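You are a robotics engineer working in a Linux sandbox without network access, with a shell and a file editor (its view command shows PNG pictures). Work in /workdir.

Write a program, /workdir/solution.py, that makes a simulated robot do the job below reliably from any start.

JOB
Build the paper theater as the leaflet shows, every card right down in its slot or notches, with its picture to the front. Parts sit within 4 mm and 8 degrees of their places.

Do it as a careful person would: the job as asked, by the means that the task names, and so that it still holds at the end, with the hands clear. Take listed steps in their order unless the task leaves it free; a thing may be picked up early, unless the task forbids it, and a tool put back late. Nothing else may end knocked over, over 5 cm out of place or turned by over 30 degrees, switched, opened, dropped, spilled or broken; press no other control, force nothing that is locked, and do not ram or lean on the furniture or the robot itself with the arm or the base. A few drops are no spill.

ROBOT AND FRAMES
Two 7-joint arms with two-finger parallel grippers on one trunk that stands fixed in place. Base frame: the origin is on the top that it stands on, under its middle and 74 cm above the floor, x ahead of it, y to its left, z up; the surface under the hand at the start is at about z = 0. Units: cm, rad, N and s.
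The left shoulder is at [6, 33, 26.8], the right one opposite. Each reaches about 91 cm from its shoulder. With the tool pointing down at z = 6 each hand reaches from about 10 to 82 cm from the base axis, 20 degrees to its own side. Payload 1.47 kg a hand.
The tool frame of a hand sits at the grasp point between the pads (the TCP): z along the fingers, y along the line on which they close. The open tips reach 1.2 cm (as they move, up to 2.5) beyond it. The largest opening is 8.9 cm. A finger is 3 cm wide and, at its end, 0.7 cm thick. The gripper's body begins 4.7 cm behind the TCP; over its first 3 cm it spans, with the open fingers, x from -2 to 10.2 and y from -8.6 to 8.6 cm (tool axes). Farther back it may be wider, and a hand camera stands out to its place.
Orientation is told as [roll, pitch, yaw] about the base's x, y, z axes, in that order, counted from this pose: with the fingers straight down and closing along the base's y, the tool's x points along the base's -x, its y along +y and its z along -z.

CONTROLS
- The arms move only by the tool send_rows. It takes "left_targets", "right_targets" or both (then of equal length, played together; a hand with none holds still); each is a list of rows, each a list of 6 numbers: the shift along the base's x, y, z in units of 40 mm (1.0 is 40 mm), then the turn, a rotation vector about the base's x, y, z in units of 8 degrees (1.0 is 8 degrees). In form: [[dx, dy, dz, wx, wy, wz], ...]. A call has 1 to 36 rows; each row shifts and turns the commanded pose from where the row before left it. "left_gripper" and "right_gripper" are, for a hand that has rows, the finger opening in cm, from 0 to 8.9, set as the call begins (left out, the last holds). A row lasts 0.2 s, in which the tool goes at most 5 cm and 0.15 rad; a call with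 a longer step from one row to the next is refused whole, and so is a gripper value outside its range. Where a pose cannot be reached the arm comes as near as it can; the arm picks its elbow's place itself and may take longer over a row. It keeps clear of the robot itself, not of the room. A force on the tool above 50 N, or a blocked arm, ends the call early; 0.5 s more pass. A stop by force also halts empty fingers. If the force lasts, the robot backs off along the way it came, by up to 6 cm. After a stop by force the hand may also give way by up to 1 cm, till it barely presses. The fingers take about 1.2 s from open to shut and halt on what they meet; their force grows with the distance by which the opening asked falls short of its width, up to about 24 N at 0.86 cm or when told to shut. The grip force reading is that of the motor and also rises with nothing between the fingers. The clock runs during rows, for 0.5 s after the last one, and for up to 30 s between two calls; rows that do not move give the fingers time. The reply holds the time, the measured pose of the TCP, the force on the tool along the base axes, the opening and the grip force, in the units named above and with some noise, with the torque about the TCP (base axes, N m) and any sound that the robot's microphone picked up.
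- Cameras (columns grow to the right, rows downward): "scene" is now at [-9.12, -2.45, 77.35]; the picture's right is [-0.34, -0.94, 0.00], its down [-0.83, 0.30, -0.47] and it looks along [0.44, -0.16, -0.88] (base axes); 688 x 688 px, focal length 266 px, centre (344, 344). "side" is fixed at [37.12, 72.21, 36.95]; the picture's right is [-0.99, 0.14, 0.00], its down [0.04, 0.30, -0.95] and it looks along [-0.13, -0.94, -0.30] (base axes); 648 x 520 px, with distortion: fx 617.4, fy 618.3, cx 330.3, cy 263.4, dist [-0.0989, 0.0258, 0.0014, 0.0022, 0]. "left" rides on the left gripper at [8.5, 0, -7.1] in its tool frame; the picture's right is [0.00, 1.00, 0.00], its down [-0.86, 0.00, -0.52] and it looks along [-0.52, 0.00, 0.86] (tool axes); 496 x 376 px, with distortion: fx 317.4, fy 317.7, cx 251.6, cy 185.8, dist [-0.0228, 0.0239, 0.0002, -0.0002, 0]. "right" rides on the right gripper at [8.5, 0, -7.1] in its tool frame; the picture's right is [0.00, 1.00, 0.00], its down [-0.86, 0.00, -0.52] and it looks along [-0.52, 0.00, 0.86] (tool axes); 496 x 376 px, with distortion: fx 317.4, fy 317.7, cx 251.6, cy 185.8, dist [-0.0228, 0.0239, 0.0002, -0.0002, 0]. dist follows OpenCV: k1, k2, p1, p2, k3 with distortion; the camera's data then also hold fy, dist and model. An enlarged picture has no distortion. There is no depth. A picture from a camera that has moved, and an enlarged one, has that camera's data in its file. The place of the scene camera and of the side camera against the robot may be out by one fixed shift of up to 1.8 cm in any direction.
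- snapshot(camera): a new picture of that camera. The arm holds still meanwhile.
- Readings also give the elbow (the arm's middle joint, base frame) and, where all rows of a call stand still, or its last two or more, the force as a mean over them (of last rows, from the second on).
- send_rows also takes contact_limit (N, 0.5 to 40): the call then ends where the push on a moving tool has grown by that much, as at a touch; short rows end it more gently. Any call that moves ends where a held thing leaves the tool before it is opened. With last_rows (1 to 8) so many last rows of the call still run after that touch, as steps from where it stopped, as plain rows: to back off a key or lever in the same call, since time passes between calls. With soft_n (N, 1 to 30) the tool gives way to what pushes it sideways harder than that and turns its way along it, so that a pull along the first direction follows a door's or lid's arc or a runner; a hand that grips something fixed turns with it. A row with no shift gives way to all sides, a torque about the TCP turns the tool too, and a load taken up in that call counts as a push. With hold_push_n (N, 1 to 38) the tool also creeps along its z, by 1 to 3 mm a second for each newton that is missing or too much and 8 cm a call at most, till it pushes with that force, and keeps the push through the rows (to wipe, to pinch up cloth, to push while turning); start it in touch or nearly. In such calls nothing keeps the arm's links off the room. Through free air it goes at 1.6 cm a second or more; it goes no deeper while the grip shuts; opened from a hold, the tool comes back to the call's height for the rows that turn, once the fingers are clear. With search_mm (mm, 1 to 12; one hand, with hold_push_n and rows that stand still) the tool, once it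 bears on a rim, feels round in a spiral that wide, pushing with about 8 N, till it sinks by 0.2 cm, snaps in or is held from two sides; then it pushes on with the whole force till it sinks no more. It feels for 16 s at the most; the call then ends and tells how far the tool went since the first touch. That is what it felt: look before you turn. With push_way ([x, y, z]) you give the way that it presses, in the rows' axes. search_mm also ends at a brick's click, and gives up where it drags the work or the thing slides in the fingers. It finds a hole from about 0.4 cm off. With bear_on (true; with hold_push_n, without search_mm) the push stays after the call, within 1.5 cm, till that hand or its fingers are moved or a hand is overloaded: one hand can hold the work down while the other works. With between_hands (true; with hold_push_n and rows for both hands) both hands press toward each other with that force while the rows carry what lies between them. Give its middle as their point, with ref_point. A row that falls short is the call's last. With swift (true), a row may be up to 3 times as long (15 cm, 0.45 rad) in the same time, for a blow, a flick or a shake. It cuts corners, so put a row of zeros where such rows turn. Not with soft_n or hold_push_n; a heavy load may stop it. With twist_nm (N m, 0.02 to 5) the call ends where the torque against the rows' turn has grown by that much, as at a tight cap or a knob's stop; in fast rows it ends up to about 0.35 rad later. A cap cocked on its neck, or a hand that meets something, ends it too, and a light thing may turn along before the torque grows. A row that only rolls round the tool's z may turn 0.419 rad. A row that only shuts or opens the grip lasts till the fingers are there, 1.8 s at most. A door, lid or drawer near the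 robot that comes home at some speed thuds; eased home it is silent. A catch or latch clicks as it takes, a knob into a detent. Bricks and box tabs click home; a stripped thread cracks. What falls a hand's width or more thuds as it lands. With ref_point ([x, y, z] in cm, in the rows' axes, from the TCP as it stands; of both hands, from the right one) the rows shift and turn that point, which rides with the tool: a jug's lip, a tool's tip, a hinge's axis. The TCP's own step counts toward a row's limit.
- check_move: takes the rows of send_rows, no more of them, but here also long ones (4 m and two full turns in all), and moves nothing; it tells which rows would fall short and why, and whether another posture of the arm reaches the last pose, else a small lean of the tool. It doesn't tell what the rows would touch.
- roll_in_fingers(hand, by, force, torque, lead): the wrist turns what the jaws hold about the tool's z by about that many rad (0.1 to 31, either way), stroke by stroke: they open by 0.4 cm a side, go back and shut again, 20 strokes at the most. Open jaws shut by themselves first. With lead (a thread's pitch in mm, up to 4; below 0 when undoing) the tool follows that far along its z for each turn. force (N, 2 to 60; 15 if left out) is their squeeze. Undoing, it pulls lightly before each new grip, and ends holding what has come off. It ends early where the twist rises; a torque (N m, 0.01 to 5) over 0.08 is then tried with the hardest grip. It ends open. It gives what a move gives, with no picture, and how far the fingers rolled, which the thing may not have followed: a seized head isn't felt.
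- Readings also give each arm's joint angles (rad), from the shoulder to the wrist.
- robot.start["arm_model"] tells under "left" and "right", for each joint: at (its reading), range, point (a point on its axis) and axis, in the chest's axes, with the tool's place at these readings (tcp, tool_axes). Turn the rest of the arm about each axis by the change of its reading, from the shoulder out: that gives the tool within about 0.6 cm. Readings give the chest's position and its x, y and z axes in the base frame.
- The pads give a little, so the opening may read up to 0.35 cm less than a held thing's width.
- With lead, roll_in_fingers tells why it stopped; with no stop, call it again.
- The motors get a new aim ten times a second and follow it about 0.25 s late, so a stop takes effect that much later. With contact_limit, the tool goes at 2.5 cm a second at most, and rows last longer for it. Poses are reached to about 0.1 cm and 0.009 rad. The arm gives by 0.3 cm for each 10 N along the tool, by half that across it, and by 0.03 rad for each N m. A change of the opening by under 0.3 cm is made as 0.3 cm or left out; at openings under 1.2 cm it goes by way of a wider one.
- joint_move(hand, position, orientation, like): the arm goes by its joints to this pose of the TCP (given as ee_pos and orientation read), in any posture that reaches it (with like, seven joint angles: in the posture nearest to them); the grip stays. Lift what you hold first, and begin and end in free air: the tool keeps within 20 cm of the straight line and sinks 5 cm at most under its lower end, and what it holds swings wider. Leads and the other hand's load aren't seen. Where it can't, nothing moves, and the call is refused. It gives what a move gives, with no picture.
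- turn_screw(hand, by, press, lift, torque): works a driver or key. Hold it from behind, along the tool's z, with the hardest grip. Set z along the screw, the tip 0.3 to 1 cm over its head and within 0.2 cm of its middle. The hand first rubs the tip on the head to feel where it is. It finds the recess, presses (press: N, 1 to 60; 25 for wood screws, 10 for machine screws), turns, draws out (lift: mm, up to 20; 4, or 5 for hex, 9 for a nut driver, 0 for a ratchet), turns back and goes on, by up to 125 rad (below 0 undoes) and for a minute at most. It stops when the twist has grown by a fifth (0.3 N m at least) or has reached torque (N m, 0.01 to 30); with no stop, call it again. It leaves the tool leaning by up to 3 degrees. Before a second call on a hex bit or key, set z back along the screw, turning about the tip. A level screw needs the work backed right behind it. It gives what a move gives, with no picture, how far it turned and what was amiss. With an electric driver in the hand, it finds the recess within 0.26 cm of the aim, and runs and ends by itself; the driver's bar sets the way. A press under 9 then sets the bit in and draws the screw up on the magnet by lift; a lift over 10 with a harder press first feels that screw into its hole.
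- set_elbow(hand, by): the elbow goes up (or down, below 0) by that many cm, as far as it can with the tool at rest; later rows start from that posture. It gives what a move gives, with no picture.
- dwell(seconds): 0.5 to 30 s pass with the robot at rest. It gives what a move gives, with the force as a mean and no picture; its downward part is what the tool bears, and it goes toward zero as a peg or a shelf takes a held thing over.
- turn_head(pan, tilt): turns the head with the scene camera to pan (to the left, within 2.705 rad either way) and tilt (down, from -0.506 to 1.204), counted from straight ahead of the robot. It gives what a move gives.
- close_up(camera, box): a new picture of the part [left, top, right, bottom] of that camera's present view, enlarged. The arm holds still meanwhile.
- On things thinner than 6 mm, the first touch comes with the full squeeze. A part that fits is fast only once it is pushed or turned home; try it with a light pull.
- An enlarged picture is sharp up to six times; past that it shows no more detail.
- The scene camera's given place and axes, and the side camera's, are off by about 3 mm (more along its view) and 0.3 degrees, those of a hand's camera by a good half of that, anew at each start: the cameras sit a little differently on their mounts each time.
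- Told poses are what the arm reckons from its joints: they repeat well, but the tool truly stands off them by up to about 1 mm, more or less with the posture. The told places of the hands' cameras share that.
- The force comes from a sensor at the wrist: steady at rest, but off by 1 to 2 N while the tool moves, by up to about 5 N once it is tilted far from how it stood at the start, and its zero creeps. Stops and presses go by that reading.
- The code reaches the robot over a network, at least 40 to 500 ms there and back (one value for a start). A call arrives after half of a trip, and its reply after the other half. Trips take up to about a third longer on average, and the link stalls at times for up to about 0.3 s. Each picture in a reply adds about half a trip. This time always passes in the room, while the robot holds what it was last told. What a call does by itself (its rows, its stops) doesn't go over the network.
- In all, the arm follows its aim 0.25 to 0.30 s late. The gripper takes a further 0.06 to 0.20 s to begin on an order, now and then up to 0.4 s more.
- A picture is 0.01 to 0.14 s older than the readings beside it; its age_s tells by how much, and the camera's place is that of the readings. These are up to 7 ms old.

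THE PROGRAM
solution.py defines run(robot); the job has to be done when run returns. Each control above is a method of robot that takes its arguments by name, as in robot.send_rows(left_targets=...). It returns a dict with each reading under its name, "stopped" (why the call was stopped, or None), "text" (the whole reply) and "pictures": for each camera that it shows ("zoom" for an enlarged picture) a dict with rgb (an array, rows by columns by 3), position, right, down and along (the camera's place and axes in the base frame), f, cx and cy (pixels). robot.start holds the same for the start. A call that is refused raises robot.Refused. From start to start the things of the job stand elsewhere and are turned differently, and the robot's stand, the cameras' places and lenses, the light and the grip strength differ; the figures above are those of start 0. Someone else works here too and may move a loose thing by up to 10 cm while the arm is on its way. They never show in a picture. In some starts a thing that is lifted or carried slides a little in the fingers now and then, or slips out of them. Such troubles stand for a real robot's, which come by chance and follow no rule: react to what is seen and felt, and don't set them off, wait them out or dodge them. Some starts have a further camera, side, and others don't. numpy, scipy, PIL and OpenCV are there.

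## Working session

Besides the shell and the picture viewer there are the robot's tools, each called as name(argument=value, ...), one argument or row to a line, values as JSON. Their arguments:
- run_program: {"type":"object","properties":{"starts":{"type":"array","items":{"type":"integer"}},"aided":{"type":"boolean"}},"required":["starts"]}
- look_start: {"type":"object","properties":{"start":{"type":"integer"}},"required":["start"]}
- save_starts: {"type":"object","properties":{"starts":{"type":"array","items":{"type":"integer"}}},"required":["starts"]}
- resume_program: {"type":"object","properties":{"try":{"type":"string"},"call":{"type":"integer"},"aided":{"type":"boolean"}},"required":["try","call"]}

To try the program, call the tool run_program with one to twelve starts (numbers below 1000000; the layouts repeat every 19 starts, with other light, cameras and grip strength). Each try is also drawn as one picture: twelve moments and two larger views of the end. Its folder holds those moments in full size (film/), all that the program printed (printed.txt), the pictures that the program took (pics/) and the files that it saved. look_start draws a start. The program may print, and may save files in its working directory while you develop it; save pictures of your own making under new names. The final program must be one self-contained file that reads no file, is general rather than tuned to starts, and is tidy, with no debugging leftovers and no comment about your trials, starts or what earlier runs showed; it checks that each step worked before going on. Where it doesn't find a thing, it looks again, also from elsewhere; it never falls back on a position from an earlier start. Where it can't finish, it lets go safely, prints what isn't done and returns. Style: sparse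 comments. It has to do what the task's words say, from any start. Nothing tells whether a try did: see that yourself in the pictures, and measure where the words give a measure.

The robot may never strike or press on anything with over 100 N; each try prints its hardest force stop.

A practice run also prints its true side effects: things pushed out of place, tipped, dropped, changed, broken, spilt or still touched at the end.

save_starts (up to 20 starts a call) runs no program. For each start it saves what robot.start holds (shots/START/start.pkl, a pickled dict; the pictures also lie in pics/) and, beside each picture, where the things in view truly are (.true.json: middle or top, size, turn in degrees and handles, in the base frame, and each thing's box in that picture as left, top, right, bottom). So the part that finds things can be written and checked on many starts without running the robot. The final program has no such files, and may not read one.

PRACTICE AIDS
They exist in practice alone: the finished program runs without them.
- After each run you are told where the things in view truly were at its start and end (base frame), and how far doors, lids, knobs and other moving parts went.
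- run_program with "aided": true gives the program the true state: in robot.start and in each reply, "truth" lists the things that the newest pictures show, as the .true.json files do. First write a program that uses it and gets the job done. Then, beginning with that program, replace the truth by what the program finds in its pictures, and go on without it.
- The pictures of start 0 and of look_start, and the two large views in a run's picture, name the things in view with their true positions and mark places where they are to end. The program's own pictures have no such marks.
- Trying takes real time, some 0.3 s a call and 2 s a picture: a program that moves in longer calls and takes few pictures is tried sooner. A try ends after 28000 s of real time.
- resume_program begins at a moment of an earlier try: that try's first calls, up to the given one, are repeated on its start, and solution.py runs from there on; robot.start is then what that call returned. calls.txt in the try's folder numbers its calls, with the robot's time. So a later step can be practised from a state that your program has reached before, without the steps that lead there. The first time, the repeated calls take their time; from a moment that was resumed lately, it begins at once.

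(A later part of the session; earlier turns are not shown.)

```bash
cd /workdir && cat src/b_arm.py
```

```text
# ---------------------------------------------------------------- the arms

TOOL_DOWN = np.diag([-1.0, 1, -1, 1])
TIP = 2.45

# Spheres (link, x, y, z, radius) round the right arm stretched upward, from its shoulder.
LINK_SPHERES = np.array([
    (0, 0, 0, -23, 5.5), (0, 0, 0, -17, 4.8), (0, 0, 0, -11, 4.8), (1, 0, 0, -5, 4.8), (1, 0, 0, 0, 5.3),
    (2, 0, 7, 0, 4.8), (2, 0, 7, 5.5, 4.6), (2, 0, 6.5, 11, 4.6), (2, 0, 0, 12, 4.8), (2, 0, 0, 17, 4.6),
    (3, 0, 0, 22, 4.8), (3, 2, 2, 26, 5), (3, 5.2, 2, 29.3, 5.2),
    (4, 5.2, -6.5, 29.3, 4.8), (4, -2.5, -6, 36.5, 4.8), (4, -2.5, 0, 37, 4.8), (4, -2.5, 0, 42.5, 4.6),
    (4, -2.5, 0, 48, 4.4), (5, -2.5, -1, 53, 4.2), (5, -2.5, -4, 58.5, 3.8), (5, -2.5, -3.5, 63.5, 4.2),
    (6, -2.5, 2, 63.5, 4.2), (6, -6.5, 1, 63.5, 4.2), (6, -10.1, 0, 62, 4.2), (6, -10.1, 0, 68, 4.2)])
HAND_SPHERES = np.array([
    (0, 0, -16, 4.3), (0, 2, -12, 3.6), (0, -2, -12, 3.6), (0, 2.6, -7, 3.1), (0, -2.6, -7, 3.1),
    (0, 4.5, -4.2, 1.6), (0, -4.5, -4.2, 1.6), (0, 0, -2.5, 2.7), (0, 0, 0.8, 2),
    (9.3, 0, -8.2, 2.2), (6, 0, -10.8, 1.5), (-4.4, 0, -10, 2.5)])
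MAST_SPHERES = np.array([(0, 0, 3.5, 5.5), (0, 0, 10.5, 3.5), (4, 0, 10.5, 2.4), (6, 1.2, 10.5, 1.5),
                         (6, -1.2, 10.5, 1.5), (-12, 0, 78, 9)]
                        + [(3.2 - 0.29 * z, 0, z, 2.8) for z in range(15, 72, 4)])


def other_hand(hand):
    return HANDS[1 - HANDS.index(hand)]


def hand_boxes(opening):
    """Boxes (x, x, y, y, z, z) round the gripper, in the tool frame."""
    gap = opening / 2
    sided = [(1.55, 0, 0.72, -1.6, TIP), (0.8, 0.7, 1.4, -1.9, 1.55), (1.4, 0.3, 1.7, -2.2, -1.6),
             (0.9, 1.2, 2.3, -2.8, -2.1), (1.4, 0.3, 2.0, -4.7, -2.2), (0.9, 1.8, 3.0, -4.2, -2.8),
             (0.65, 2.8, 5.25, -6, -3.45)]
    boxes = [(-x, x, *sorted((side * (gap + inner), side * (gap + outer))), back, front)
             for x, inner, outer, back, front in sided for side in (-1, 1)]
    return np.array(boxes + [(-2.2, 2.2, -5.1, 5.1, -5.7, -4.7), (-2.7, 2.7, -5.1, 5.1, -10, -5.7),
                             (-3.7, 3.7, -4.9, 4.9, -19, -10),
                             (-5.8, -3, -2, 2, -11.9, -8.2), (7.6, 11, -1.3, 1.3, -9.9, -6.5),
                             (3, 9, -0.6, 0.6, -12.8, -9)])


def box_distance(boxes, points):
    """The least distance from any of the points to any of the boxes; below 0 inside."""
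    out = np.maximum(boxes[:, 0::2] - points[:, None], points[:, None] - boxes[:, 1::2])
    return (norm(np.maximum(out, 0)) + np.minimum(out.max(-1), 0)).min(initial=99.0)


def sphere_gap(a, b):
    """For each posture, the least gap between two sets of spheres (x, y, z, radius)."""
    distance = norm(a[..., :, None, :3] - b[..., None, :, :3])
    return (distance - a[..., :, None, 3] - b[..., None, :, 3]).min((-1, -2))


class Kinematics:
    """One arm's joints, for many postures at a time."""

    def __init__(self, name, start):
        model = start["arm_model"][name]
        chest = shift(*start["chest position"])
        chest[:3, :3] = np.array(start["chest axes"]).T
        self.side = 1 if name == "left" else -1
        self.low, self.high = np.array(model["range"]).T
        points, axes, undo = [], [], chest
        for point, axis, angle in zip(np.array(model["point"]), np.array(model["axis"]), model["at"]):
            axis = axis / norm(axis)
            points.append(apply(undo, point))
            axes.append(undo[:3, :3] @ axis)
            undo = undo @ shift(*point) @ turn(*(-angle * axis)) @ shift(*-point)
        self.points, self.axes = np.array(points), np.array(axes)
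        self.skews = np.cross(np.eye(3), self.axes[:, None])
        tool = shift(*model["tcp"]) @ turn(*rotvec(np.array(model["tool_axes"]).T))
        self.tool = undo @ tool
        self.links = np.r_[LINK_SPHERES[:, 0].astype(int), [7] * len(HAND_SPHERES)]
        self.centres = np.vstack([self.points[0] + LINK_SPHERES[:, 1:4] * (1, -self.side, 1),
                                  apply(self.tool, HAND_SPHERES[:, :3])])
        self.radii = np.r_[LINK_SPHERES[:, 4], HAND_SPHERES[:, 3]]

    def frames(self, q):
        sin, cos = np.sin(q)[..., None, None], np.cos(q)[..., None, None]
        steps = np.tile(np.eye(4), (len(q), 7, 1, 1))
        steps[..., :3, :3] += sin * self.skews + (1 - cos) * (self.skews @ self.skews)
        steps[..., :3, 3] = self.points - (steps[..., :3, :3] @ self.points[..., None])[..., 0]
        frames = [np.tile(np.eye(4), (len(q), 1, 1))]
        for joint in range(7):
            frames.append(frames[-1] @ steps[:, joint])
        return np.stack(frames, 1)

    def tool_poses(self, q):
        return self.frames(q)[:, 7] @ self.tool

    def spheres(self, q):
        frames = self.frames(q)[:, self.links]
        centres = (frames[..., :3, :3] @ self.centres[..., None])[..., 0] + frames[..., :3, 3]
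        return np.concatenate([centres, np.broadcast_to(self.radii[:, None], (*centres.shape[:2], 1))], -1)

    def solve(self, q, pose, rounds, free=False):
        """Least-motion postures for a tool pose, which of them reach it, and how nimble they are."""
        for _ in range(rounds + 1):
            frames = self.frames(q)
            tool = frames[:, 7] @ self.tool
            error = np.hstack([(pose[:3, 3] - tool[:, :3, 3]) / 30,
                               rotvec(pose[:3, :3] @ tool[:, :3, :3].transpose(0, 2, 1))])
            axes = (frames[:, :7, :3, :3] @ self.axes[..., None])[..., 0]
            points = (frames[:, :7, :3, :3] @ self.points[..., None])[..., 0] + frames[:, :7, :3, 3]
            jacobian = np.concatenate([np.cross(axes, tool[:, None, :3, 3] - points) / 30, axes], -1)
            square = jacobian.transpose(0, 2, 1) @ jacobian
            step = (jacobian @ np.linalg.solve(square + 1e-3 * np.eye(6), error[..., None]))[..., 0]
            q = q + step * np.minimum(1, 0.6 / (np.abs(step).max(1, keepdims=True) + 1e-9))
            if free:
                q[:, 0::2] = wrap(q[:, 0::2])
            q = np.clip(q, self.low + 0.02, self.high - 0.02)
        return q, norm(error) < 0.003, np.sqrt(np.abs(np.linalg.eigvalsh(square)[:, 0]))

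    def seeds(self, pose):
        reach = pose[:3, 3] - 25 * pose[:3, 2] - self.points[0]
        bearing = -self.side * math.atan2(reach[1], reach[0])
        usual = [(wrap(bearing + swing), lean, -swing, 2.2, twist, 1.2)
                 for swing in np.linspace(-1.6, 1.6, 9) for lean, twist in ((-0.6, -0.3 * swing), (0.3, 0))]
        return np.array([(*seed, roll) for seed in usual for roll in (-1.5, 1.5)])

    def joint_room(self, q):
        return np.minimum(q - self.low, self.high - q).min(-1)


def short_of(value, wanted):
    return np.maximum(wanted - value, 0)


Station = namedtuple("Station", "cost low posture")
Landing = namedtuple("Landing", "cost berth release station")
Plan = namedtuple("Plan", "cost hand hold pick landing")
CRUISE = 19.5
WALL = 62
TOO_COSTLY = 40
DETOUR = 9
DEEPEST_TOUCH = -0.25
PARKED = np.array([-1.25, -0.55, 0, 1.95, 0, 1.74, 0])
RELEASE_OPENING = 0.8


def by_cost(option):
    return option.cost


def pick_opening(card):
    """Wide enough for a card that leans in its holder."""
    return 0.95 + 0.07 * card.height


def holding(grip, flip):
    """The card's pose in the frame of a tool that has this grip."""
    return inverse(shift(grip.u, 0, grip.z) @ turn(y=grip.lean) @ turn(z=flip) @ TOOL_DOWN @ shift(z=-TIP))


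class Planner:
    """Chooses hands, grips and postures that keep clear of the robot and of what stands about."""

    def __init__(self, start, base, cards):
        self.arms = {hand: Kinematics(hand, start) for hand in HANDS}
        self.base, self.cards = base, cards

    def leaflet_gap(self, spheres):
        """The leaflet leans back from somewhere behind the base, in front of the wall."""
        base = self.base
        foot = 43.0
        if base.pose is not None:
            foot = max(foot, base.pose[0, 3] + np.abs(base.pose[0, :2]) @ base.half_size + 1)
        x, z, radius = spheres[..., 0], spheres[..., 2], spheres[..., 3]
        slope = np.maximum(0.81 * (foot - x) + 0.59 * z, z - 27)
        return (np.minimum(slope, WALL - x) - radius).min(-1)

    def gaps(self, hand, q, carried=None):
        """The gaps of the arm and its load to the robot itself, to the room and to the table."""
        arm = self.arms[hand]
        fixed = np.vstack([MAST_SPHERES, self.arms[other_hand(hand)].spheres(PARKED[None])[0] + (0, 0, 0, 1.6)])
        spheres, links = arm.spheres(q), arm.links
        if carried is not None:
            tools = arm.tool_poses(q)
            load = carried @ tools[:, :3, :3].transpose(0, 2, 1) + tools[:, None, :3, 3]
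            spheres = np.concatenate([spheres, np.pad(load, ((0, 0), (0, 0), (0, 1)))], 1)
            links = np.r_[links, [7] * len(carried)]
        body = np.minimum.reduce([sphere_gap(spheres[:, links >= 5], spheres[:, links <= 2]) - 1.3,
                                  sphere_gap(spheres[:, links == 7], spheres[:, (links == 3) | (links == 4)]),
                                  sphere_gap(spheres[:, links >= 2], fixed)])
        wrist = spheres[:, (links >= 3) & (links <= 6)]
        room = np.minimum(self.leaflet_gap(spheres), (wrist[..., 2] - wrist[..., 3]).min(1) - 15)
        return body, room, (spheres[..., 2] - spheres[..., 3])[:, links == 7].min(1)

    def route(self, hand, start, goal, carried=None):
        """Postures through which the arm swings to a goal, above all that stands on the table."""
        def clearance(*postures):
            q = np.vstack([np.linspace(a, b, 16) for a, b in zip(postures, postures[1:])])
            body, room, height = self.gaps(hand, q, carried)
            return min(min(gap.min() - min(wanted, gap[0], gap[-1]), 0)
                       for gap, wanted in ((body, 1), (room, 1), (height, 18)))

        def legs(*postures):
            for a, b in zip(postures, postures[1:]):
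                first, middle, last = arm.tool_poses(np.linspace(a, b, 3))[:, :3, 3]
                yield from np.linspace(a, b, 2 + int(math.sqrt(norm(middle - (first + last) / 2) / 16)))[1:]

        arm = self.arms[hand]
        if clearance(start, goal) > -0.4:
            return legs(start, goal)
        between = np.linspace(start, goal, 5)[1:4]
        detours = []
        for q, tool in zip(between, arm.tool_poses(between)):
            for rise, inward in ((8, 0), (16, 0), (8, 0.4), (16, 0.4), (16, 0.8)):
                toward = inward * ((32, 12 * arm.side) - tool[:2, 3])
                detours.append(arm.solve(q[None], shift(*toward, rise) @ tool, 8)[0][0])
        via = max(detours, key=lambda q: clearance(start, q, goal) - 0.1 * (norm(q - start) + norm(goal - q)))
        return legs(start, via, goal) if clearance(start, via, goal) > clearance(start, goal) else legs(start, goal)

    def station(self, hand, low, rise=0.0):
        """The best posture from which the tool goes straight down to a pose."""
        arm = self.arms[hand]
        q, reached, _ = arm.solve(arm.seeds(low), low, 18, free=True)
        q = q[reached]
        if not len(q):
            return Station(99, low, None)
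        cost = np.zeros(len(q))
        for height in np.linspace(0, rise, 1 + math.ceil(rise / 5)):
            q, reached, nimble = arm.solve(q, shift(z=height) @ low, 3)
            body, room, _ = self.gaps(hand, q)
            cost = np.maximum(cost, 99 * (~reached | (body < 0) | (np.abs(q[:, 4]) > 2))
                              + 0.6 * short_of(body, 4) ** 2 + 0.6 * short_of(room, 2) ** 2
                              + 150 * short_of(arm.joint_room(q), 0.25) ** 2 + 200 * short_of(nimble, 0.2) ** 2
                              + 0.15 * (q[:, 2] ** 2 + q[:, 4] ** 2))
        return Station(cost.min(), low, q[cost.argmin()])

    def best_station(self, hand, poses):
        station = min((self.station(hand, pose) for pose in poses), key=by_cost)
        if station.cost > TOO_COSTLY:
            raise OutOfReach(f"the {hand} hand does not reach a place to look from")
        return station

    def show_stations(self, hand):
        """Stations in front of the boards at which either face of a held card is turned to the head camera."""
        side = self.arms[hand].side
        place = shift(15, 9 * side, 29) @ turn(z=deg(20) * side) @ turn(y=deg(30))
        return [self.station(hand, place @ turn(z=yaw) @ TOOL_DOWN) for yaw in (np.pi / 2, -np.pi / 2)]

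    def view_station(self, hand, target, bearing):
        """A station from which a hand's camera looks at a point, slanting down along about this bearing."""
        stations = []
        for cost, swerve, slant in ((0, 0, 15), (1, 25, 15), (1, -25, 15), (1.5, 0, 0), (3, 30, 0), (3, -30, 0)):
            pose = shift(*target) @ turn(z=bearing + deg(swerve)) @ turn(y=-deg(slant)) @ TOOL_DOWN @ shift(4.5, 0, -22.5)
            station = self.station(hand, shift(z=short_of(pose[2, 3], CRUISE + 2)) @ pose)
            stations.append(station._replace(cost=station.cost + cost))
            if station.cost < 1:
                break
        return min(stations, key=by_cost)

    def card_gap(self, tool, opening, skip):
        """The gap of the gripper to the standing cards on its way down to a pose."""
        points = np.vstack([apply(card.berth.pose, card.points) for card in self.cards if card.berth and card is not skip])
        points = points[norm(points[:, :2] - tool[:2, 3]) < 20]
        boxes = hand_boxes(opening)
        return min(box_distance(boxes, apply(inverse(shift(z=up) @ tool), points))
                   for up in (0, 1, 2.5, 5, 8)) - HALF_THICK

    def card_station(self, card, hand, hold, pose, opening, wanted_gap, limit=TOO_COSTLY):
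        """The station above the tool's pose for a card's pose; hold is the card's pose in the tool frame."""
        tool = pose @ inverse(hold)
        crowding = 20 * short_of(self.card_gap(tool, opening, card), wanted_gap) ** 2
        if crowding > limit:
            return Station(99, tool, None)
        station = self.station(hand, tool, max(CRUISE - pose[2, 3], 9))
        return station._replace(cost=station.cost + crowding)

    def landing(self, card, hand, hold, seats, rests, limit=TOO_COSTLY):
        """The best berth for a card held so: a seat, or else a rest in a holder, where it can be taken anew."""
        best = Landing(limit, None, None, None)
        choices = ([(0, seat, release) for seat in seats for release in card.releases]
                   + [(DETOUR, rest, np.eye(4)) for rest in rests])
        for cost, berth, release in choices:
            pose = berth.pose @ release
            lowest = min(apply(pose @ inverse(hold), corners(box))[:, 2].min() for box in hand_boxes(RELEASE_OPENING))
            gap = self.card_gap(pose @ inverse(hold), RELEASE_OPENING, card)
            if cost < best.cost and lowest > berth.board.top + 0.05 and gap > DEEPEST_TOUCH:
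                station = self.card_station(card, hand, hold, pose, RELEASE_OPENING, 0.3, best.cost - cost)
                best = min(best, Landing(cost + station.cost + release[2, 3], berth, release, station), key=by_cost)
        return best

    def press_plan(self, card, joints):
        """The hand, the card's pose in its frame and the station for pressing on a card's highest point."""
        options = []
        for hand in HANDS:
            for yaw in np.radians([0, 90, 180, 270]):
                hold = inverse(shift(card.crown, 0, card.height) @ turn(z=yaw) @ TOOL_DOWN @ shift(z=-TIP))
                station = self.card_station(card, hand, hold, card.berth.pose, 0, 0.5)
                if station.cost < TOO_COSTLY:
                    options.append((station.cost + 0.3 * norm(station.posture - joints[hand]), hand, hold, station))
        if not options:
            raise Trouble("no hand reaches the card's top")
        return min(options, key=lambda option: option[0])[1:]

    def plan(self, card, failed):
        """The best way to take a card from its holder; ways like those that have failed count as worse."""
        places = [card.berth.pose[:3, 3], self.base.pose[:3, 3]]
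        rests = card.rests[card.rests.index(card.berth) + 1:]
        options = []
        for hand in HANDS:
            far = sum(short_of(55, norm(place - self.arms[hand].points[0])) for place in places)
            for grip in card.grips:
                for flip in (0, np.pi):
                    hold = holding(grip, flip)
                    doubt = sum(2 + 6 * np.allclose(plan.hold, hold) for plan in failed if plan.hand == hand)
                    camera_above = hold[0, 2] > -0.1
                    if camera_above:
                        options.append((0.03 * far + grip.cost + doubt, hand, hold))
        best = Plan(TOO_COSTLY, *[None] * 4)
        for cost, hand, hold in sorted(options, key=lambda option: option[0]):
            if cost + 0.3 >= best.cost:
                break
            pick = self.card_station(card, hand, hold, card.berth.pose, pick_opening(card), 0.5, best.cost - cost)
            cost += pick.cost
            if cost < best.cost:
                landing = self.landing(card, hand, hold, card.seats, rests, best.cost - cost)
                if landing.berth:
                    best = Plan(cost + landing.cost, hand, hold, pick, landing)
        if best.hand is None:
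            raise Trouble("no hand reaches both the card and its place")
        return best
```

```bash
cd /workdir && cat src/c_vision.py src/c_vision2.py
```

```text
# ---------------------------------------------------------------- pictures

WOOD = np.array([2.5, -1.5, -0.25], np.float32)
MOUTH = 0.195
CARD_PLANE = turn(x=np.pi / 2)


class View:
    """A picture, its camera, and the parts of it that known things hide."""

    def __init__(self, picture):
        self.rgb = picture["rgb"].astype(np.float32)
        self.pose = np.eye(4)
        self.pose[:3] = np.column_stack([picture[key] for key in ("right", "down", "along", "position")])
        self.focal = np.array([picture["f"], picture.get("fy", picture["f"])])
        self.centre = np.array([picture["cx"], picture["cy"]]) - 0.5
        self.lens = picture.get("dist", np.zeros(5))
        self.clear = np.pad(np.ones(np.subtract(self.rgb.shape[:2], 4), np.uint8), 2)

    def project(self, points):
        local = apply(inverse(self.pose), points)
        flat = np.clip(local[..., :2] / np.maximum(local[..., 2:], 0.1), -4, 4)
        k1, k2, p1, p2, _ = self.lens
        square = (flat ** 2).sum(-1, keepdims=True)
        bent = flat * (1 + k1 * square + k2 * square ** 2 + 2 * (flat @ (p2, p1))[..., None]) + square * (p2, p1)
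        return bent * self.focal + self.centre

    def sample(self, points):
        """The colours at a grid of points, and which of them are in plain sight."""
        pixels = self.project(points).astype(np.float32)
        return (cv2.remap(self.rgb, pixels, None, cv2.INTER_LINEAR),
                cv2.remap(self.clear, pixels, None, cv2.INTER_NEAREST) > 0)

    def eye(self, pose):
        """The camera's place in another frame."""
        return apply(inverse(pose), self.pose[:3, 3])

    def pixel(self, pose):
        return norm(self.eye(pose)) / self.focal[0]

    def behind(self, solids):
        """This view without the parts that convex solids hide."""
        view = copy.copy(self)
        view.clear = self.clear.copy()
        if len(solids):
            for pixels in np.clip(self.project(np.array(solids)), -3000, 3000).astype(np.int32):
                hull = cv2.convexHull(pixels)
                cv2.fillConvexPoly(view.clear, hull, 0)
                cv2.polylines(view.clear, [hull], True, 0, 4)
        return view


def hand_solids(tool, opening, count=None):
    return [apply(tool, corners(box)) for box in hand_boxes(opening)[:count]]


def card_solids(card, pose, floor=0.0, lean=0.02):
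    """Convex pieces that cover a card above a height, with room for a slight lean."""
    solids = np.array([corners((a, b, -1, 1, max(low, floor), high)) for a, b, low, high in card.strips if high > floor])
    solids[..., 1] *= HALF_THICK + lean * solids[..., 2]
    return list(apply(pose, solids))


def tint_share(view, card, pose):
    """How much of a card's face shows the card's main hue, and how much of the face is in sight."""
    colours, clear = view.sample(apply(pose, card.inside[card.inside[:, 2] > 0.3 * card.height])[None])
    hue, saturation, _ = cv2.cvtColor(colours / 255, cv2.COLOR_RGB2HSV)[0].T
    alike = (np.abs(wrap(np.radians(hue - card.hue))) < deg(22)) & (saturation > 0.15)
    return (alike & clear[0]).sum() / (clear.sum() + 1), clear.mean()


Edges = namedtuple("Edges", "points normals")
Fit = namedtuple("Fit", "pose quality count")


def flat_edges(loops, z, step, margin=0.0):
    points, normals = outline_samples(loops, step, margin)
    return Edges(np.insert(points, 2, z, axis=1), np.insert(normals, 2, 0, axis=1))


def joined(parts):
    return Edges(*(np.vstack(column) for column in zip(*parts)))


def chosen(edges, which):
    return Edges(edges.points[which], edges.normals[which])


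def facing(edges, eye):
    """How squarely the side faces at these edges are turned to the eye."""
    sight = eye - edges.points
    return (sight * edges.normals).sum(1) / norm(sight)


def board_edges(board, eye):
    """A board's outline and its slots' rims; the normals point away from the wood."""
    a, b = board.half_size
    outline = flat_edges([[(-a, -b), (a, -b), (a, b), (-a, b)]], board.top, 0.6, 0.8)
    side_shows = facing(outline, eye)
    outline.points[side_shows > 0.3, 2] = 0
    outline = chosen(outline, (side_shows < 0.03) | (side_shows > 0.3))
    rims = [[(u - half + 0.07, v - MOUTH), (u - half + 0.07, v + MOUTH),
             (u + half - 0.07, v + MOUTH), (u + half - 0.07, v - MOUTH)] for u, v, half in board.slots]
    return joined([outline, flat_edges(rims, board.top, 0.7, 0.15)])


def card_edges(card, eye):
    """A card's outline in its own plane: that of the near face, and of the far one where it shows."""
    edges = flat_edges(card.loops, math.copysign(HALF_THICK, eye[2]), 0.08 * math.sqrt(card.half_width + card.height), 0.06)
    far = chosen(edges, facing(edges, eye) > 0.35)
    return joined([edges, Edges(far.points * (1, 1, -1), far.normals)])


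def edge_strength(view, pose, edges, offsets, inside, blur=1.0):
    """How sharply the colour changes at offsets along the normals; inside is the colour that must fall."""
    points = apply(pose, edges.points[:, None] + offsets[:, None] * edges.normals[:, None])
    along = (np.cross(edges.normals, (0, 0, 0.08)) @ pose[:3, :3].T)[:, None]
    colours, clear = view.sample(points)
    colours = (colours + view.sample(points + along)[0] + view.sample(points - along)[0]) / 3
    pixel = view.pixel(pose) / (offsets[1] - offsets[0])
    width = max(0.7 * pixel, blur)
    slope = gaussian_filter1d(colours, width, axis=1, order=1, mode="nearest") * math.hypot(width, pixel)
    level = (colours[clear].mean() if clear.any() else 0) + 30
    return (norm(slope) if inside is None else -slope @ inside) / (0.06 * level) * clear, clear


def levers(edges, eye):
    """How far each edge seems to move along its normal for small shifts and turns of its frame."""
    sight = eye - edges.points
    normals = edges.normals.copy()
    normals[:, 2] = -(normals * sight).sum(1) / sight[:, 2]
    return np.hstack([normals, np.cross(edges.points, normals)])


def vote(view, pose, edges, inside, reach, swing):
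    """The pose, within a reach and a swing in the edges' plane, at which most of them show."""
    lever = levers(edges, view.eye(pose))[:, [0, 1, 5]]
    arm = np.abs(lever[:, 2]).max()
    grain = max(reach, swing * arm / 1.5) / 12
    count = math.ceil((1.5 * reach + swing * arm) / (grain / 2)) + 2
    strength, clear = edge_strength(view, pose, edges, np.arange(-count, count + 1) * grain / 2, inside, 1.5)
    strength = maximum_filter1d(np.tanh(strength / 2.5), 3, axis=1)
    strength = np.where(clear, strength, strength[clear].mean() if clear.any() else 0)
    spans = [np.linspace(-span, span, 1 + 2 * math.ceil(span * scale / grain))
             for span, scale in ((reach, 1), (reach, 1), (swing, arm))]
    moves = np.stack(np.meshgrid(*spans), -1).reshape(-1, 3)
    places = np.rint(moves @ lever.T / (grain / 2)).astype(int) + count
    scores = strength[np.arange(len(lever)), places].sum(1) - norm(moves * (1, 1, arm)) / reach
    return pose @ planar(*moves[scores.argmax()])


def nearest_edges(view, pose, edges, inside, reach):
    """The edges in sight, how far off their places they show, and which of them show at all."""
    offsets = np.linspace(-1.25 * reach, 1.25 * reach, 41)
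    strength, clear = edge_strength(view, pose, edges, offsets, inside)
    seen = clear.all(1)
    strength = strength[seen]
    peaks = (strength[:, 1:-1] > strength[:, :-2]) & (strength[:, 1:-1] >= strength[:, 2:])
    best = (peaks * strength[:, 1:-1] * short_of((offsets[1:-1] / (1.3 * reach)) ** 2, 1)).argmax(1)
    rows = np.arange(len(best))
    before, at, after = (strength[rows, best + k] for k in range(3))
    between = np.clip(0.5 * (before - after) / np.minimum(before - 2 * at + after, -1e-6), -0.5, 0.5)
    off = offsets[best + 1] + between * (offsets[1] - offsets[0])
    return chosen(edges, seen), off, peaks[rows, best] & (at > 0.45) & (np.abs(off) < reach)


def robust_solve(lever, off, scale, prior, so_far):
    """Least squares in which outliers count for little and the whole move is pulled toward zero."""
    move = np.zeros(lever.shape[1])
    pull = 1 / np.square(prior)
    for _ in range(6):
        weights = 1 / (scale ** 2 + (off - lever @ move) ** 2)
        move = np.linalg.solve((lever.T * weights) @ lever + np.diag(pull), lever.T @ (weights * off) - pull * so_far)
    return move


def refine(view, pose, edges, inside, prior):
    """Fits edges closely; the quality is the share of those in sight that show at their places."""
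    slack = 0.1 + 0.5 * view.pixel(pose)
    total = np.zeros(6)
    for reach in (2.2 * slack, 1.6 * slack, 1.4 * slack):
        seen, off, shows = nearest_edges(view, pose, edges, inside, reach)
        lever = levers(seen, view.eye(pose))
        move = robust_solve(lever[shows], off[shows], 0.4 * reach, prior, total)
        total += move
        pose = pose @ nudge(move)
    good = shows & (np.abs(off - lever @ move) < slack)
    across = np.abs(seen.normals[:, 0]) > 0.7
    return Fit(pose, min((good[part].sum() + 2) / (part.sum() + 2) for part in (across, ~across)), good.sum())


def fit_board(view, board, pose, cards, reach):
    """Fits a board near a pose; cards are (card, pose on the board) for those that stand on it."""
    def without_cards(at):
        return view.behind([solid for card, local in cards
                            for solid in card_solids(card, at @ local, board.top - local[2, 3])])

    while reach > 0.3:
        pose = vote(without_cards(pose), pose, board_edges(board, view.eye(pose)), WOOD, reach, reach / 14)
        reach /= 4
    height = 0.001 * view.eye(pose)[2] if view.eye(pose)[2] < 60 else 0.5
    return refine(without_cards(pose), pose, board_edges(board, view.eye(pose)), WOOD, (0.1, 0.1, height, 1e-4, 1e-4, 0.01))


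def fit_card(view, card, pose, reach, swing):
    """Fits a card's outline in the plane in which it is expected."""
    middle = shift(y=card.height / 2)
    plane = pose @ CARD_PLANE
    edges = card_edges(card, view.eye(plane))
    about_middle = edges._replace(points=edges.points - middle[:3, 3])
    while reach > 0.2:
        plane = vote(view, plane @ middle, about_middle, None, reach, swing) @ inverse(middle)
        reach, swing = reach / 3.5, swing / 3.5
    fit = refine(view, plane, edges, None, (0.3, 0.3, 1, 1e-4, 1e-4, 0.05))
    sight = view.eye(fit.pose @ middle)
    onto_plane = shift(*-(inverse(plane) @ fit.pose)[2, 3] * sight / sight[2])
    return fit._replace(pose=fit.pose @ onto_plane @ inverse(CARD_PLANE))


def camera_fix(views, board, pose):
    """From views of a bare board all round: the camera's error on its mount, the board's pose, the scatter."""
    fix, total = np.eye(4), np.zeros(12)
    prior = np.repeat([0.25, 0.003, 1, 1e-4], 3)
    prior[8], prior[11] = 1e-3, 0.1
    for reach in (0.9, 0.5, 0.3, 0.2, 0.2):
        rows, offs, seen_count = [], [], 0
        for told in views:
            view = copy.copy(told)
            view.pose = told.pose @ fix
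            seen, off, shows = nearest_edges(view, pose, board_edges(board, view.eye(pose)), WOOD, reach)
            lever = levers(seen, view.eye(pose))[shows]
            to_camera = inverse(view.pose) @ pose
            normals = lever[:, :3] @ to_camera[:3, :3].T
            rows.append(np.hstack([-normals, -np.cross(apply(to_camera, seen.points[shows]), normals), lever]))
            offs.append(off[shows])
            seen_count += len(off)
        rows, offs = np.vstack(rows), np.concatenate(offs)
        move = robust_solve(rows, offs, 0.4 * reach, prior, total)
        total += move
        fix, pose = fix @ nudge(move[:6]), pose @ nudge(move[6:])
    good = np.abs(offs - rows @ move) < 0.12
    return fix, Fit(levelled(pose), good.sum() / (seen_count + 1), good.sum())


def board_guesses(view, board, middle, span, count):
    """Poses round a middle at which a patch of wood of a board's size shows."""
    cell, half = 0.5, 30
    x, y = (centre + np.arange(-extent, extent + cell, cell) for centre, extent in zip(middle, np.add(span, half * cell)))
    colours, clear = view.sample(np.stack(np.broadcast_arrays(x[None], y[:, None], board.top), -1))
    red, blue = colours[..., 0], colours[..., 2]
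    wood = (np.clip(((red - blue) / (red + blue + 5) - 0.14) / 0.06, -1, 1) * clear).astype(np.float32)
    grid = np.stack(np.meshgrid(*[np.arange(-half, half + 1) * cell] * 2), -1)
    yaws = np.radians(np.arange(0, 180, 5))
    scores = []
    for yaw in yaws:
        out = (np.abs(grid @ turn(z=yaw)[:2, :2]) - board.half_size).max(-1)
        template = 0.3 * (out < 0) + 0.7 * ((out < 0) & (out > -2)) - 1.0 * ((out > 0) & (out < 2))
        scores.append(cv2.matchTemplate(wood, (template / np.abs(template).sum()).astype(np.float32), cv2.TM_CCORR))
    scores = np.array(scores)
    for _ in range(count):
        k, row, column = np.unravel_index(scores.argmax(), scores.shape)
        if scores[k, row, column] < 0.2:
            return
        yield planar(x[column + half], y[row + half], yaws[k])
        scores[np.abs(wrap(2 * (yaws - yaws[k]))) < 1.2, max(row - 12, 0):row + 13, max(column - 12, 0):column + 13] = -1


# ---------------------------------------------------------------- finding a fallen card

TABLE_KIND, HIDING_KIND = 0, 4


def sight_lines(view):
    """Unit vectors along every second pixel's line of sight."""
    rows, columns = np.mgrid[:view.rgb.shape[0]:2, :view.rgb.shape[1]:2]
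    flat = (np.stack([columns, rows], -1) - view.centre) / view.focal
    flat = cv2.undistortPoints(flat.reshape(-1, 1, 2), np.eye(3), np.array(view.lens, float)).reshape(flat.shape)
    lines = np.insert(flat, 2, 1, axis=-1) @ view.pose[:3, :3].T
    return (lines / norm(lines)[..., None]).astype(np.float32)


def expected_scene(view, boards, cards, spheres):
    """How far each line of sight goes among the known things, and on what kind of thing it ends."""
    lines, eye = sight_lines(view), view.pose[:3, 3]
    hits = [(TABLE_KIND, -eye[2] / np.minimum(lines[..., 2], -1e-3))]
    for kind, board in enumerate(boards, 1):
        local = lines @ board.pose[:3, :3] + 1e-9
        ends = (np.array([(-board.half_size[0], -board.half_size[1], 0), (*board.half_size, board.top)])
                - view.eye(board.pose))[:, None, None] / local
        near, far = ends.min(0).max(-1), ends.max(0).min(-1)
        hits.append((kind, np.where(near < far, near, np.inf)))
    for card, pose in cards:
        local, origin = lines @ pose[:3, :3] + 1e-9, view.eye(pose)
        widened = cv2.dilate(np.pad(card.mask, 5), np.ones((5, 5)))
        for side in (-0.3, -0.1, 0.1, 0.3):
            reach = (side - origin[1]) / local[..., 1]
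            pixels = ((origin + reach[..., None] * local)[..., ::2] * 10 + (105, 5)).astype(np.float32)
            hits.append((HIDING_KIND, np.where(cv2.remap(widened, pixels, None, cv2.INTER_NEAREST) & (reach > 0), reach, np.inf)))
    for *centre, radius in spheres:
        along = lines @ (centre - eye)
        inside = radius ** 2 + along ** 2 - norm(centre - eye) ** 2
        hits.append((HIDING_KIND, np.where((inside > 0) & (along > 0), along - np.sqrt(np.abs(inside)), np.inf)))
    depth, kinds = np.full(lines.shape[:2], np.inf, np.float32), np.zeros(lines.shape[:2], np.uint8)
    for kind, reach in hits + [(HIDING_KIND, np.where(view.clear[::2, ::2], np.inf, 0))]:
        kinds[reach < depth] = kind
        depth = np.minimum(depth, reach, dtype=np.float32)
    return depth, kinds


def strangeness(view, kinds, near):
    """From -1 where a picture shows the table's or a board's own colour to 1 where it does not; 0 if unknown."""
    colours = np.log(cv2.GaussianBlur(view.rgb, (0, 0), 0.8)[::2, ::2] + 8)
    shade = colours.mean(-1)
    tint = colours - shade[..., None]
    strange = np.zeros(kinds.shape, np.float32)
    least = np.ones(kinds.shape, np.float32)
    for kind in range(HIDING_KIND):
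        region = (kinds == kind).astype(np.uint8)
        sample = (cv2.erode(region, np.ones((3, 3))) > 0) & near
        if sample.sum() < 80:
            continue
        light = shade - np.median(shade[sample])
        usual = np.median(tint[sample], axis=0) + 0 * tint
        terms = np.stack([np.ones_like(light), np.clip(light, -1.2, 0.3)], -1)
        for _ in range(3):
            off = norm(tint - usual)
            alike = sample & (off < 2.5 * np.median(off[sample]))
            usual = terms @ np.linalg.solve(terms[alike].T @ terms[alike] + np.diag([0, 3.0]), terms[alike].T @ tint[alike])
        off = norm(tint - usual)
        spread = 3 * np.median(off[sample]) + 0.02 + 0.08 * short_of(light, -0.3)
        odd = np.clip(off / spread - 1.2, -0.6, 0.6) / 0.6
        around = cv2.dilate(region, np.ones((5, 5))) > 0
        least[around] = np.minimum(least, odd)[around]
        strange[region > 0] = 1
    return strange * least
```

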